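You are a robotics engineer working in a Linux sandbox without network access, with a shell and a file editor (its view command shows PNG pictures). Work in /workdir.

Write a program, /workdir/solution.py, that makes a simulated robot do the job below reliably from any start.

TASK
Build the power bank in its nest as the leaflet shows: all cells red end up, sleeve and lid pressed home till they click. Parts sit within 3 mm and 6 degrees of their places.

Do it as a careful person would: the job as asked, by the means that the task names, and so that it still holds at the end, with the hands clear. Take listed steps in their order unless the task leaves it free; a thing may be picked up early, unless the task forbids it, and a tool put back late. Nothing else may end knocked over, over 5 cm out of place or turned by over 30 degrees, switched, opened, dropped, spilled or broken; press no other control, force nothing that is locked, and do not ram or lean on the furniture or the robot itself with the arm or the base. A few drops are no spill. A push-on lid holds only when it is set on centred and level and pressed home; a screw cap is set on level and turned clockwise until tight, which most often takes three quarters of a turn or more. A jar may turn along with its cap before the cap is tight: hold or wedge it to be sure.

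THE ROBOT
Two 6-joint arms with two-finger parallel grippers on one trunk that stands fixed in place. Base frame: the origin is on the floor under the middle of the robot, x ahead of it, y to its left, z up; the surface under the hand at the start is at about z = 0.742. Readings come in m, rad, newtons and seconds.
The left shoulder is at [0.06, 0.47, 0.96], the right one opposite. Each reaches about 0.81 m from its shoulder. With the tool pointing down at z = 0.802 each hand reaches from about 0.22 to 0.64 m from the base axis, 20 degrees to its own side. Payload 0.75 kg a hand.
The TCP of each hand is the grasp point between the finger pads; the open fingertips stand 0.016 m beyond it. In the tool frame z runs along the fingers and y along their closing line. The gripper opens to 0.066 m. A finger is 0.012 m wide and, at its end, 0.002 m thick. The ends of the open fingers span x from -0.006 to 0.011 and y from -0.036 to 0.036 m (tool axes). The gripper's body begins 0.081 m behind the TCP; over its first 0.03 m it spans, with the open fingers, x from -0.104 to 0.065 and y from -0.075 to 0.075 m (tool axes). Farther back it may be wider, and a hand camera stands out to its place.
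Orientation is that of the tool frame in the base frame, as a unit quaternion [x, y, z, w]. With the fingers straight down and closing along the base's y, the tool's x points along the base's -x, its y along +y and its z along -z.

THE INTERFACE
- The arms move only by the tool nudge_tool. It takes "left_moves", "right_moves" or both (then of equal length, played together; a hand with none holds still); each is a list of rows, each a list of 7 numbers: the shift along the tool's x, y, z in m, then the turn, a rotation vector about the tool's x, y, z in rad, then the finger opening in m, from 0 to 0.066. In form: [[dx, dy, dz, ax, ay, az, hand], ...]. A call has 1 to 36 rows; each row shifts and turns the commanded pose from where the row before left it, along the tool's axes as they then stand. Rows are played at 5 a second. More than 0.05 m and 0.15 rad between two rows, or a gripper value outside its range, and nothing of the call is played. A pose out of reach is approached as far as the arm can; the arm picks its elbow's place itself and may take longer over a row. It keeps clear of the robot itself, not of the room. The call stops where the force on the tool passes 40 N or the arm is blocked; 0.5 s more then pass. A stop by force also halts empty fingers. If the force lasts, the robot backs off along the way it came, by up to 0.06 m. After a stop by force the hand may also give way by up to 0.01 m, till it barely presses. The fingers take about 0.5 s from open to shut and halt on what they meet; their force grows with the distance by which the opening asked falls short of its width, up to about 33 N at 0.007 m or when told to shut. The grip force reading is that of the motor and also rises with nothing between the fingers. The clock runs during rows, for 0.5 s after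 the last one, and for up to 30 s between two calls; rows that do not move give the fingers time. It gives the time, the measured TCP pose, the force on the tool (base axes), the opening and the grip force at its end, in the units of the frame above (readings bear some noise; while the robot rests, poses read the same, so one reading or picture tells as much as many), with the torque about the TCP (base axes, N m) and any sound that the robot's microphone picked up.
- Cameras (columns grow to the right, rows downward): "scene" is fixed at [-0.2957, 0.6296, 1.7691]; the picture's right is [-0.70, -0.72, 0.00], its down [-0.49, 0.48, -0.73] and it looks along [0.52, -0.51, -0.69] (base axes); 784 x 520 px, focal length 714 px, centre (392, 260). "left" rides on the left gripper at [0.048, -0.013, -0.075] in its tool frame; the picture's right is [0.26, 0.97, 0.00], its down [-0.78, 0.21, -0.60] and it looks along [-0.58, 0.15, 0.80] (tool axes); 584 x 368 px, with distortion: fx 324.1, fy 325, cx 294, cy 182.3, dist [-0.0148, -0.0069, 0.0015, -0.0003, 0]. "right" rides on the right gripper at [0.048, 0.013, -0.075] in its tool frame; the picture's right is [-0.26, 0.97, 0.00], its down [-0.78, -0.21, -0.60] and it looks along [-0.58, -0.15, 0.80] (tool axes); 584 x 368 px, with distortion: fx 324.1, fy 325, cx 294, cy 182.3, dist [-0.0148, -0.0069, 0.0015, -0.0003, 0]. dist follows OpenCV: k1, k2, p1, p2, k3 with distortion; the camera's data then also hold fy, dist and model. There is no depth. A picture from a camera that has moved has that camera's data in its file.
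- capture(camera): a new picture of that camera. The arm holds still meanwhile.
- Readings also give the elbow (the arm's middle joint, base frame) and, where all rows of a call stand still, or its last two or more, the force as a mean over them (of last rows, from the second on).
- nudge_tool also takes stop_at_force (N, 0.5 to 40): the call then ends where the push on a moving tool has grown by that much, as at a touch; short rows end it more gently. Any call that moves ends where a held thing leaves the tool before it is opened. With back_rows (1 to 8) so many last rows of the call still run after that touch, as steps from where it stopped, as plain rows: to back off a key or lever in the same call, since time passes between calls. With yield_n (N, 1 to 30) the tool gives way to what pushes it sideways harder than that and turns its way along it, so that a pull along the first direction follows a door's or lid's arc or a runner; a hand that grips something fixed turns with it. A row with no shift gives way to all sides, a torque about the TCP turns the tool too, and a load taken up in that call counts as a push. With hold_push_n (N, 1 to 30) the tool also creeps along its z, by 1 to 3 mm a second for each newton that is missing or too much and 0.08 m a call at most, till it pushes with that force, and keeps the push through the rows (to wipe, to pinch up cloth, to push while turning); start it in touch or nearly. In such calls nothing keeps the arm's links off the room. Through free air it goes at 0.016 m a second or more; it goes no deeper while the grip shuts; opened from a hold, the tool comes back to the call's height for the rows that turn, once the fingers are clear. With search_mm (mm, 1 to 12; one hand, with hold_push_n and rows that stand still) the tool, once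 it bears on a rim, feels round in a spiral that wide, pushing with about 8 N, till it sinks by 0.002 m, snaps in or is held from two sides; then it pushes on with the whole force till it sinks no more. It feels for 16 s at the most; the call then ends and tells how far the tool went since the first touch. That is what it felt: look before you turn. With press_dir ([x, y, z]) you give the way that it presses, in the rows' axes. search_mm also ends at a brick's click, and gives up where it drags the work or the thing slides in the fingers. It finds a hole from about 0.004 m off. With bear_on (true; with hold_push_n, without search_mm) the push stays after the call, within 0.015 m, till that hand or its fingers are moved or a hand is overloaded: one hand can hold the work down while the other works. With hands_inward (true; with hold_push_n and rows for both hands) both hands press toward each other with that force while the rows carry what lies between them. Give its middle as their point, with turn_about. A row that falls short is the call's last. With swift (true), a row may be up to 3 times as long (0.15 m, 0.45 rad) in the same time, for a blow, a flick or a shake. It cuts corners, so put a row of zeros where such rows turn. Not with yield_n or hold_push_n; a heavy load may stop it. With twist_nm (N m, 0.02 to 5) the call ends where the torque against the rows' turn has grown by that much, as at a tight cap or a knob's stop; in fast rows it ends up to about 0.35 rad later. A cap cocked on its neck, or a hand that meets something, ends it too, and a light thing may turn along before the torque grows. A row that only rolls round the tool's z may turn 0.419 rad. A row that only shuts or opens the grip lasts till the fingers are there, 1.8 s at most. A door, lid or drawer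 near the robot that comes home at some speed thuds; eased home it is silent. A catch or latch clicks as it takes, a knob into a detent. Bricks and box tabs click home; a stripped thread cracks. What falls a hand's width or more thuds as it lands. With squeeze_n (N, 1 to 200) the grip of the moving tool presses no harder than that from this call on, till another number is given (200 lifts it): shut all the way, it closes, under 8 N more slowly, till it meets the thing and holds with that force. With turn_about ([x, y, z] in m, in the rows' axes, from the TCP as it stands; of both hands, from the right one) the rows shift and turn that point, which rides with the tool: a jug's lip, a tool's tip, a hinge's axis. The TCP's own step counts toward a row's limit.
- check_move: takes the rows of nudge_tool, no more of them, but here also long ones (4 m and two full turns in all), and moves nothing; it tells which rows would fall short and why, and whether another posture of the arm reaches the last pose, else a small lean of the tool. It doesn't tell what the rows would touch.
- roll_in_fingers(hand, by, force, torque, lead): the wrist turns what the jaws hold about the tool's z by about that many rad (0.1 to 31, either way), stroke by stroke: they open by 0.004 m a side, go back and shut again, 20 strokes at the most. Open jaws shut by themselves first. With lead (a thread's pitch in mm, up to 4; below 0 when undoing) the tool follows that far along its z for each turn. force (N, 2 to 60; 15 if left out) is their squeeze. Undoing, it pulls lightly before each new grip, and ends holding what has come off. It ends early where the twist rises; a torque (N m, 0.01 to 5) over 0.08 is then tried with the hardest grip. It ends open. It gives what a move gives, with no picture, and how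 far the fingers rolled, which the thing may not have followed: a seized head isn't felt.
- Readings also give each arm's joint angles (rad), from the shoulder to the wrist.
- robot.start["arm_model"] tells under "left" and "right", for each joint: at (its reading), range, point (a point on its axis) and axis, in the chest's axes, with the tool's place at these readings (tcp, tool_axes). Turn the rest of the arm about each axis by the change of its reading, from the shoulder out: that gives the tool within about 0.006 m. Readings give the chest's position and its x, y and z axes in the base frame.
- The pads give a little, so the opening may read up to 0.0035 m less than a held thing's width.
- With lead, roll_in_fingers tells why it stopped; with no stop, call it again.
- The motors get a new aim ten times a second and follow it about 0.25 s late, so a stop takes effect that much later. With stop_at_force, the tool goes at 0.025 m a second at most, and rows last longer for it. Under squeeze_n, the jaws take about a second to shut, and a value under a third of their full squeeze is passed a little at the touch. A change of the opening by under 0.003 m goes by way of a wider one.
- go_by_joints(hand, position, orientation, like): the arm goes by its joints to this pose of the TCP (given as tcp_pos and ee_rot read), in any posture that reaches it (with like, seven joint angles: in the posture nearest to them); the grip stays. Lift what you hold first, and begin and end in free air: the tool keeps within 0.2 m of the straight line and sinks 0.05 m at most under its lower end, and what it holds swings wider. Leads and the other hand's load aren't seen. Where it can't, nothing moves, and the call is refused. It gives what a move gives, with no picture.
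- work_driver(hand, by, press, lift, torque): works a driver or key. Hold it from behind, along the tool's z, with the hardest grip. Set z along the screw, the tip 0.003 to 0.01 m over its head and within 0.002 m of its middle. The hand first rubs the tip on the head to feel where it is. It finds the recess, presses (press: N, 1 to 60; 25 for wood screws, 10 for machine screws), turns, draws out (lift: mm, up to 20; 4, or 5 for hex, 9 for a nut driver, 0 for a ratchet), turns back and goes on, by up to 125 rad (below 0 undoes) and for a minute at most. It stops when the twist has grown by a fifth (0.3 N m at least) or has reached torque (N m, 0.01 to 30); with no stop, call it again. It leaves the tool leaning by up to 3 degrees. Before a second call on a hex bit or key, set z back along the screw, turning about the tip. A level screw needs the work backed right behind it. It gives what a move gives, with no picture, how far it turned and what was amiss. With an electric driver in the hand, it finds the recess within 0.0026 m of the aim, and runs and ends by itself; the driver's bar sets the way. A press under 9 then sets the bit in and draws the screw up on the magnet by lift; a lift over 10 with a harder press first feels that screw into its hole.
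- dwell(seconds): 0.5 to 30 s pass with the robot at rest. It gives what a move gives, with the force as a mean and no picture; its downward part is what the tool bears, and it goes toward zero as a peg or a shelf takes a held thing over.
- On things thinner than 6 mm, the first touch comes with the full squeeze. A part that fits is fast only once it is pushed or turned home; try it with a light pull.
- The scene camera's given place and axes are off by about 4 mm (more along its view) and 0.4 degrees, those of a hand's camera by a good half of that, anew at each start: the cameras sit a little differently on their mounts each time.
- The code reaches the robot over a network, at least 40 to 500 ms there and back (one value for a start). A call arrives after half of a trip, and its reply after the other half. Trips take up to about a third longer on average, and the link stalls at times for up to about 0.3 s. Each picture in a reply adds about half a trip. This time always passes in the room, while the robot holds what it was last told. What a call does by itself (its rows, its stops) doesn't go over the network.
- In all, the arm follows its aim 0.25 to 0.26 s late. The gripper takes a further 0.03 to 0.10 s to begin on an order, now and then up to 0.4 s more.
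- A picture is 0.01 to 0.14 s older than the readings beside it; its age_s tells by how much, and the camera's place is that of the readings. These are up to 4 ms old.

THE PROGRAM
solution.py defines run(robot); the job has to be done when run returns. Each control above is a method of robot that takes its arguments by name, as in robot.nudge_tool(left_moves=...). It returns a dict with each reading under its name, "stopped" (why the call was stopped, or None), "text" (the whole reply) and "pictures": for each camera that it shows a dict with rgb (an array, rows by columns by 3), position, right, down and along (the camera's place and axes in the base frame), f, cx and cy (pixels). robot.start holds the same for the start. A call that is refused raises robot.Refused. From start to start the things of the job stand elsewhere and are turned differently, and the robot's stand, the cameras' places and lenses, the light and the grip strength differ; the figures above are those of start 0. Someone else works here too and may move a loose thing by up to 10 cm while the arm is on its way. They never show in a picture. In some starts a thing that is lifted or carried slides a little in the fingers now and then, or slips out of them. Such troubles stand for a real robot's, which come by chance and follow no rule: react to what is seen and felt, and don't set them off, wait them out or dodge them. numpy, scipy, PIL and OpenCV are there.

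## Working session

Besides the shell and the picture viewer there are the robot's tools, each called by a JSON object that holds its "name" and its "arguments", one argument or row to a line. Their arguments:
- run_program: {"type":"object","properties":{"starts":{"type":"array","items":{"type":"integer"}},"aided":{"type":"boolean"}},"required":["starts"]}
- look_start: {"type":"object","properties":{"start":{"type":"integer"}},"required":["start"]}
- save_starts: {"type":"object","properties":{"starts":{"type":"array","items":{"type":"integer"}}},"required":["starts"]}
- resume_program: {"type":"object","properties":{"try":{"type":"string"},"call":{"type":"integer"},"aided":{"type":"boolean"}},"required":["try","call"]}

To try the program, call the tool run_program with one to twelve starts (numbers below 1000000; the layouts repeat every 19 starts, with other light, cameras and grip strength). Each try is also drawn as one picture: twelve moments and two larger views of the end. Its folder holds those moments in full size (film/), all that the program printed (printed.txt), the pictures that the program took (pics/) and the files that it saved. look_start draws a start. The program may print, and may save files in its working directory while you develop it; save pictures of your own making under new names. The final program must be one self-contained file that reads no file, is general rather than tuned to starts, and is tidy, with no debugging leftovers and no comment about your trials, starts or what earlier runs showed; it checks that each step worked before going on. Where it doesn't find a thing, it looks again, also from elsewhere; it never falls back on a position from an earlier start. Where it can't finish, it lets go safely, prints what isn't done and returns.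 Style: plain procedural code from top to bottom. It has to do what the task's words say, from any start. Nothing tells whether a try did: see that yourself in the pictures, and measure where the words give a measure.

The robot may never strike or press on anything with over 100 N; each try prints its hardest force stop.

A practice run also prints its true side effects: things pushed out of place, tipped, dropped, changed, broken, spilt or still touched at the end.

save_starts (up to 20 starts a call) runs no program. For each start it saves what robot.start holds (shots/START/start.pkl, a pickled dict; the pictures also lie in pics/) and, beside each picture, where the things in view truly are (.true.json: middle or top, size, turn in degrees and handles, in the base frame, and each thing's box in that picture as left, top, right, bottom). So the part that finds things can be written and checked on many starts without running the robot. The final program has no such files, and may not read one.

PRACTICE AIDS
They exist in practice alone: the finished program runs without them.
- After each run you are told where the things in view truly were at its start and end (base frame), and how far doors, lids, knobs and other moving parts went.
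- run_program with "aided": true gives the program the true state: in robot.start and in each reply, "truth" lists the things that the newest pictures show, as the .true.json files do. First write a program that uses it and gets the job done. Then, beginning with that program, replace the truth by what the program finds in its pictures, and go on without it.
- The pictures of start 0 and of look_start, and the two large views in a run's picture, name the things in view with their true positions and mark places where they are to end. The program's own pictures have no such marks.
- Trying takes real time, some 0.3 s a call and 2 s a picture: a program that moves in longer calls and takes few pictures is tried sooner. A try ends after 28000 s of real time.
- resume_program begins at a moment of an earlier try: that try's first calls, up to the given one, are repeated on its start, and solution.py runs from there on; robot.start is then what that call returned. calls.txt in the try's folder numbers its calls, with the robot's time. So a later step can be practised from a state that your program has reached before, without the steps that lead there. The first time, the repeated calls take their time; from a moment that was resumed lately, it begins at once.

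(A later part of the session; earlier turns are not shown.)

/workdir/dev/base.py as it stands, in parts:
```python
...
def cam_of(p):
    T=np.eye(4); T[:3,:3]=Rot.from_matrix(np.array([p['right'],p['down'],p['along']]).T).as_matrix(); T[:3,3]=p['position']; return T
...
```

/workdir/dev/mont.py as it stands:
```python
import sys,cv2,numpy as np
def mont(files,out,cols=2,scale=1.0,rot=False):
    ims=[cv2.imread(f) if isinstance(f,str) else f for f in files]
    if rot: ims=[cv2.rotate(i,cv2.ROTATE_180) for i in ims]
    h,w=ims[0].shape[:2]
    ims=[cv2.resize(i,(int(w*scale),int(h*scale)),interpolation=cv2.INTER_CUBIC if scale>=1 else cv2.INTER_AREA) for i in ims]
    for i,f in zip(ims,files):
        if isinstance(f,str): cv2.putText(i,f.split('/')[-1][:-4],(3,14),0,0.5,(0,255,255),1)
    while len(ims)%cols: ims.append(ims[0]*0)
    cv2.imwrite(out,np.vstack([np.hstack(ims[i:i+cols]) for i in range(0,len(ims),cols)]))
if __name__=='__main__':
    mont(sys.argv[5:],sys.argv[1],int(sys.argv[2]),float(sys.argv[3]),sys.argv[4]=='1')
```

View /workdir/v/a.png

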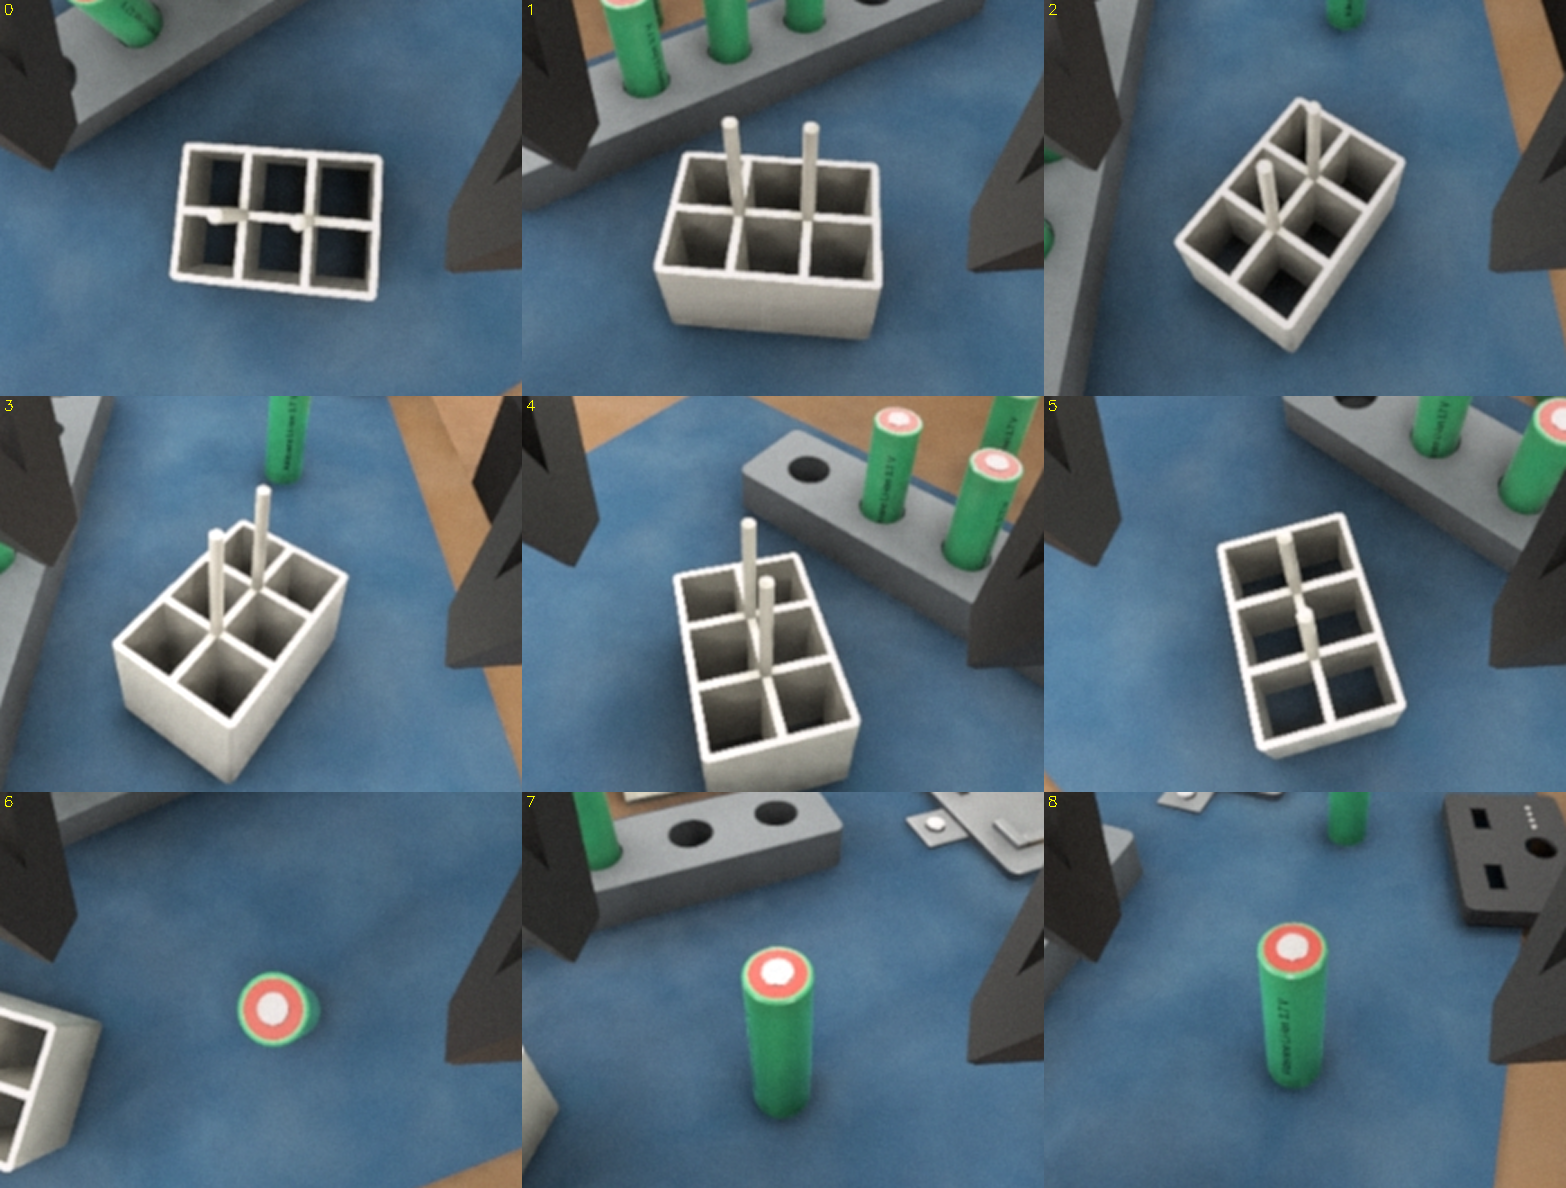

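View /workdir/v/b.png

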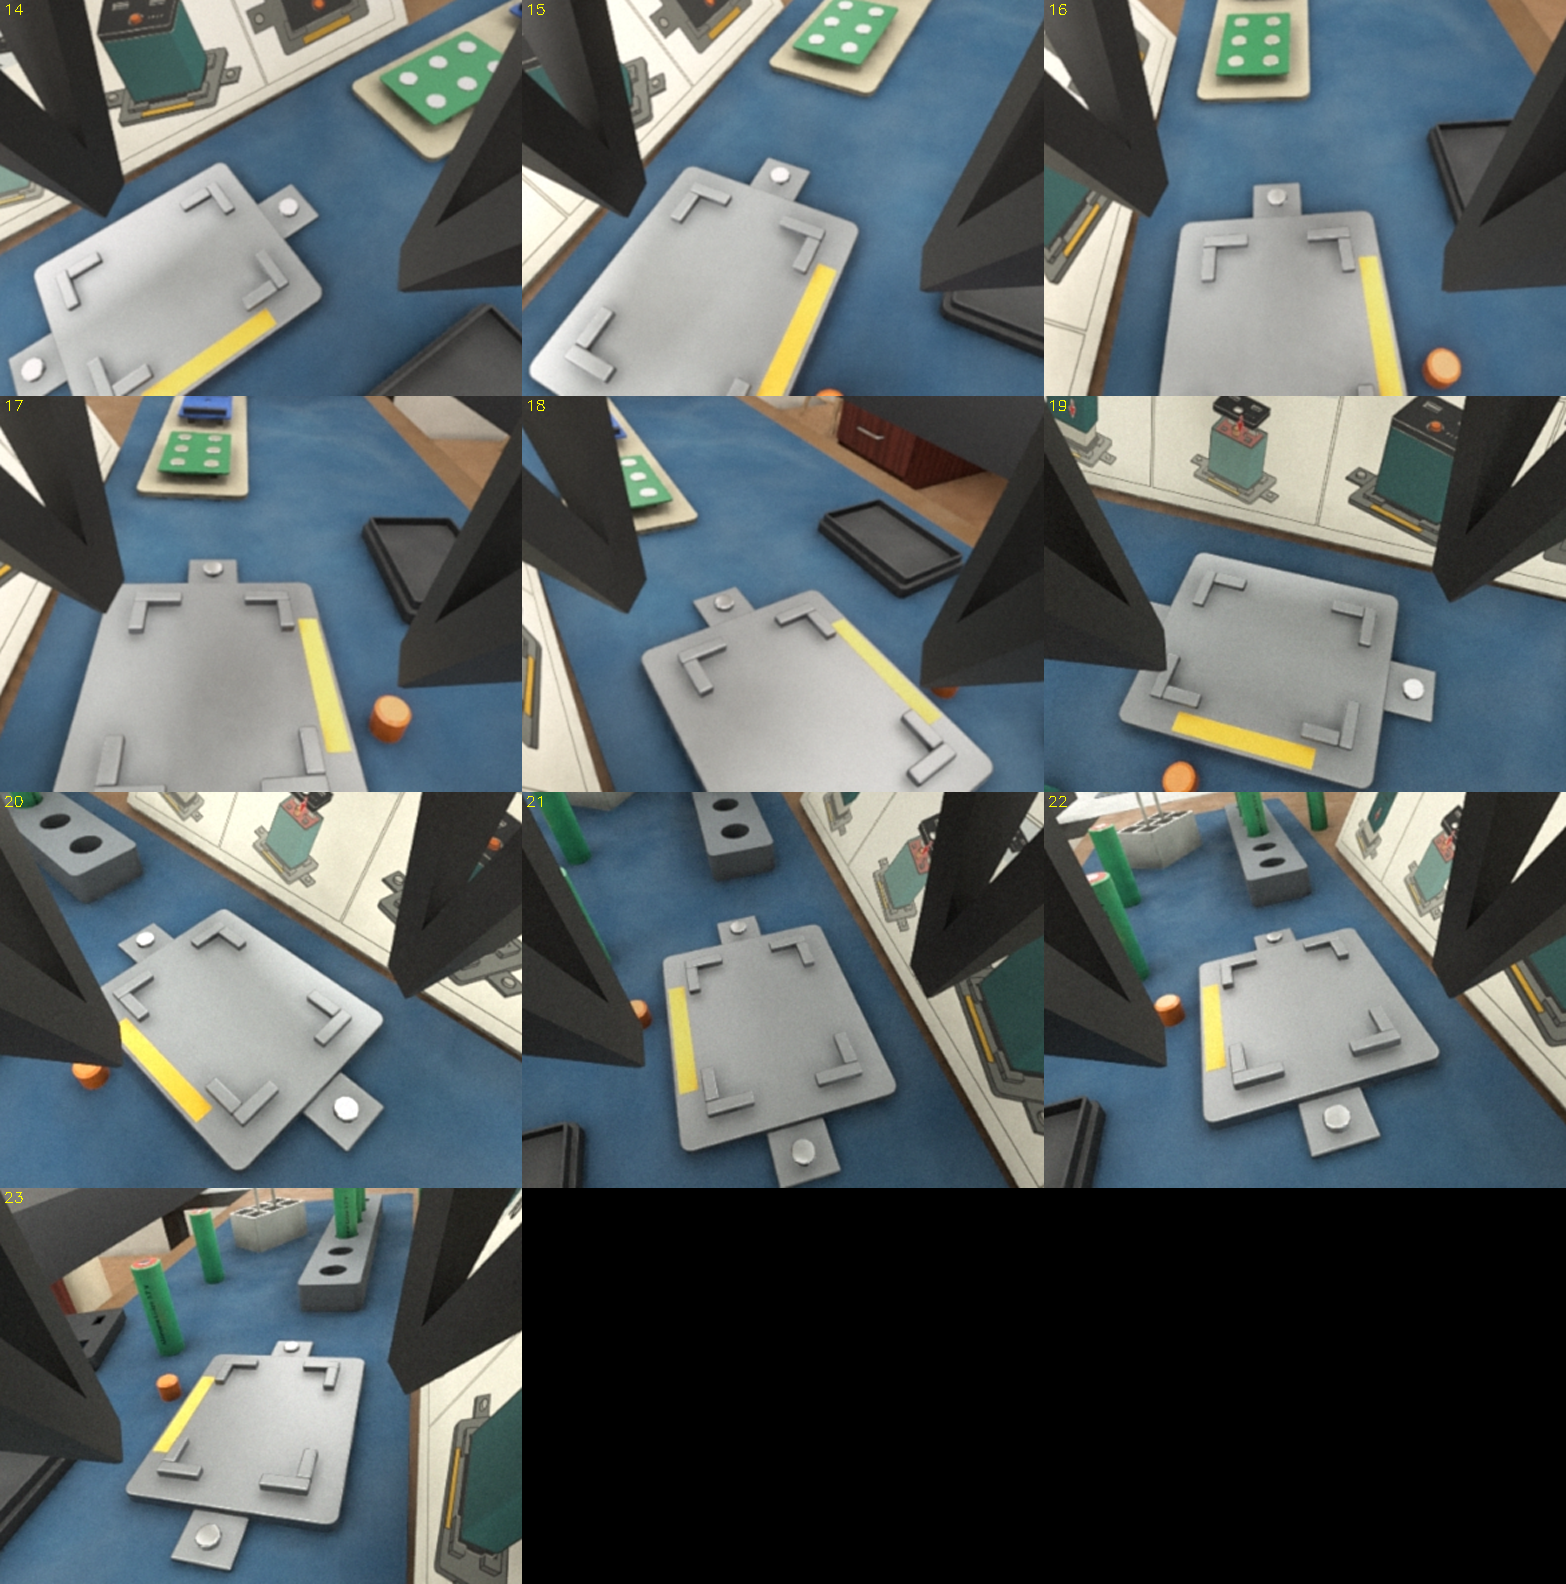

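View /workdir/v/c.png

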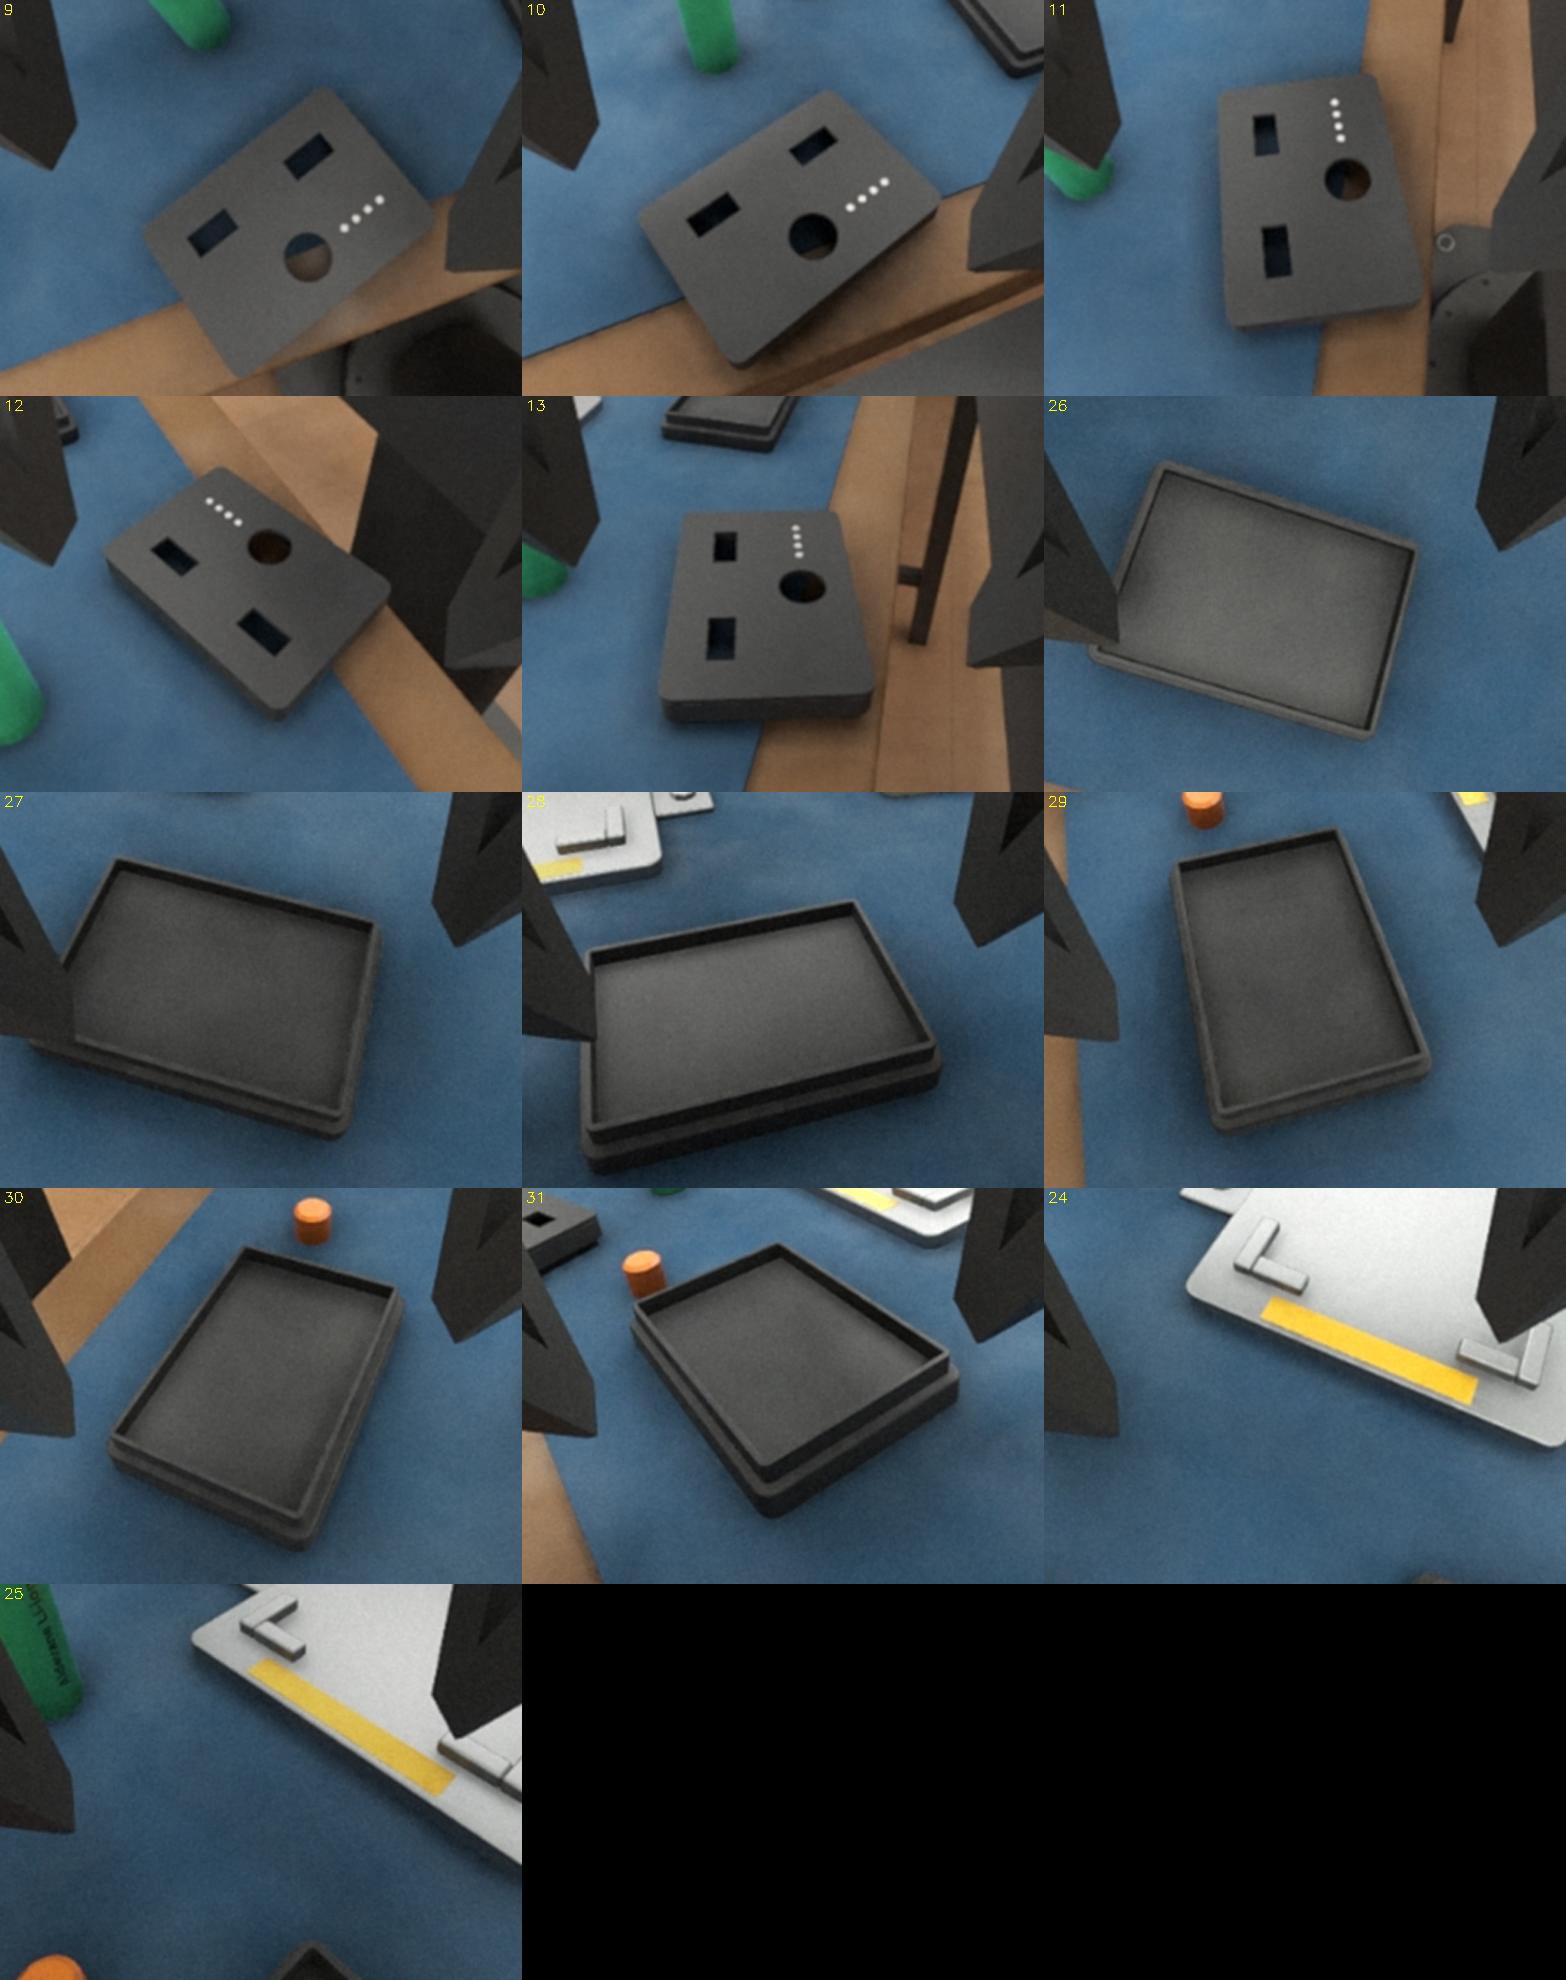

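View /workdir/v/d.png

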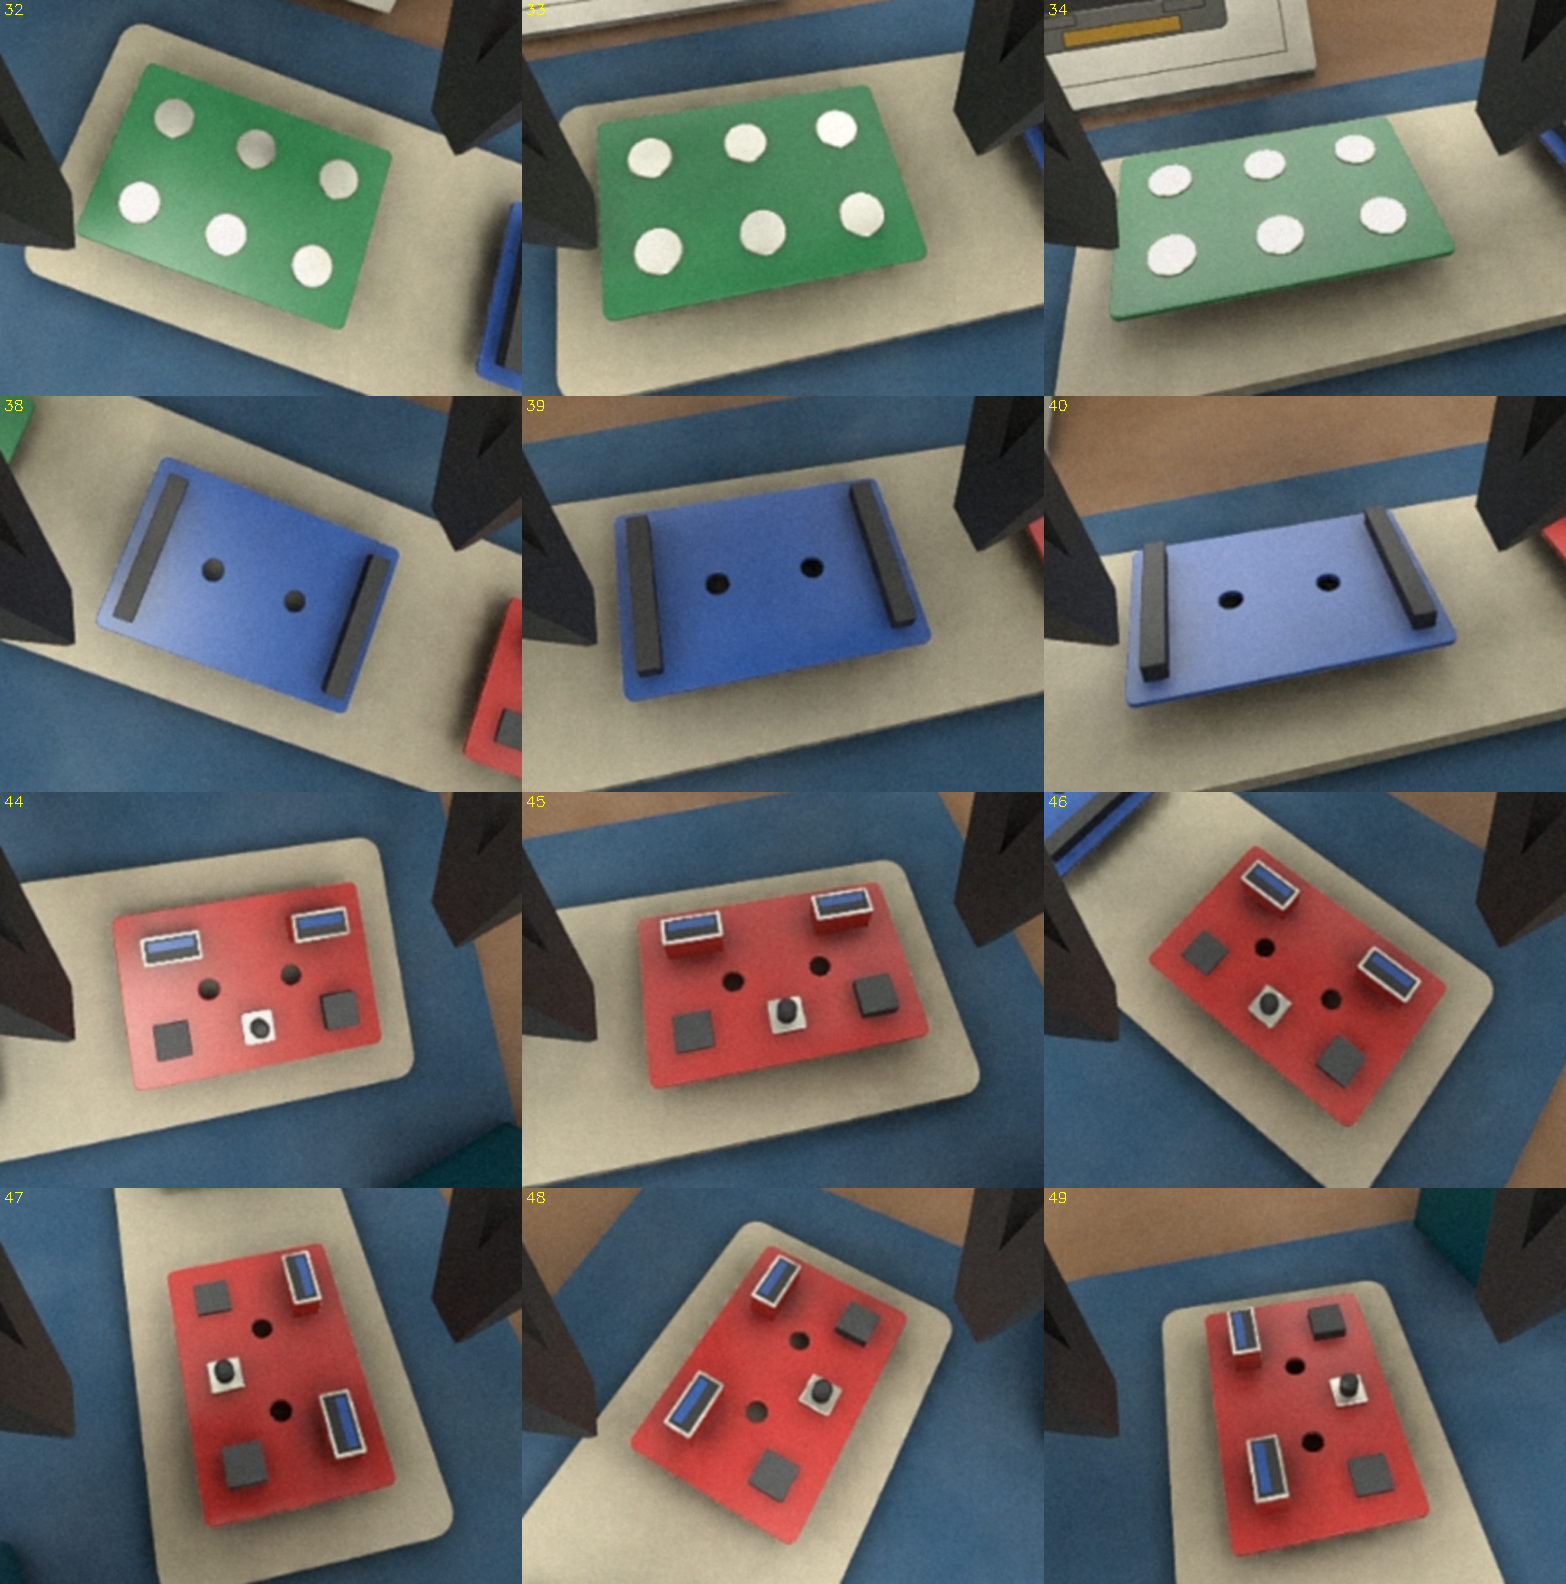

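View /workdir/v/e.png

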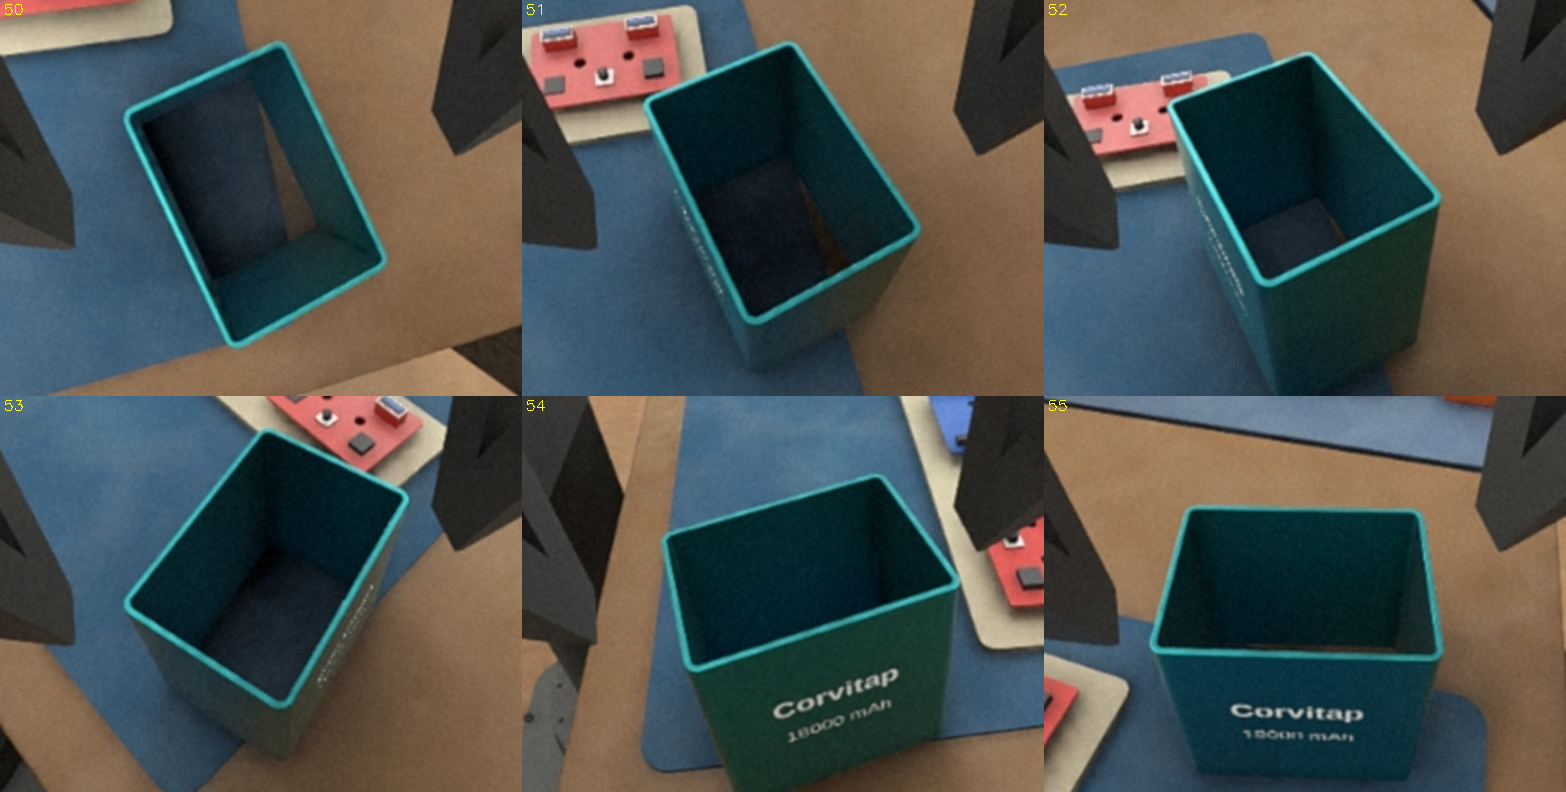

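```bash
cd /workdir; python3 - <<'EOF'
import pickle,sys,cv2,numpy as np
sys.path.insert(0,'dev')
from base import *
L=pickle.load(open('dev/log4.pkl','rb'))
# zoomed crops with pixel grid for hand-reading of corners
def crop(i,x0,y0,w,h,s):
    im=L[i][2]['rgb'][:,:,::-1]
    c=cv2.resize(im[y0:y0+h,x0:x0+w],None,fx=s,fy=s,interpolation=cv2.INTER_CUBIC)
    return c
# rectified top views using read camera pose
def rect(i,c,z,yaw,half=(0.1,0.06),res=0.0002):
    p=L[i][2];C=cam_of(p)
    xs=np.arange(-half[0],half[0],res);ys=-np.arange(-half[1],half[1],res)
    X,Y=np.meshgrid(xs,ys);a=np.radians(yaw)
    P=np.stack([c[0]+X*np.cos(a)-Y*np.sin(a),c[1]+X*np.sin(a)+Y*np.cos(a),X*0+z],-1)
    q=(P-C[:3,3])@C[:3,:3]
    u=q[...,0]/q[...,2]*p['f']+p['cx']-.5;v=q[...,1]/q[...,2]*p['fy']+p['cy']-.5
    o=cv2.remap(p['rgb'][:,:,::-1].copy(),u.astype('f4'),v.astype('f4'),cv2.INTER_CUBIC)
    for x in np.arange(-half[0],half[0],0.01): cv2.line(o,(int((x+half[0])/res),0),(int((x+half[0])/res),8),(0,255,255))
    for x in np.arange(-half[1],half[1],0.01): cv2.line(o,(0,int((x+half[1])/res)),(8,int((x+half[1])/res)),(0,255,255))
    return o
from mont import mont
mont([rect(i,(0.405,-0.005),0.749,-90,res=0.00025) for i in (19,20,21,22)],'v/a.png',2)
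EOF
```

```text
(no output)
```

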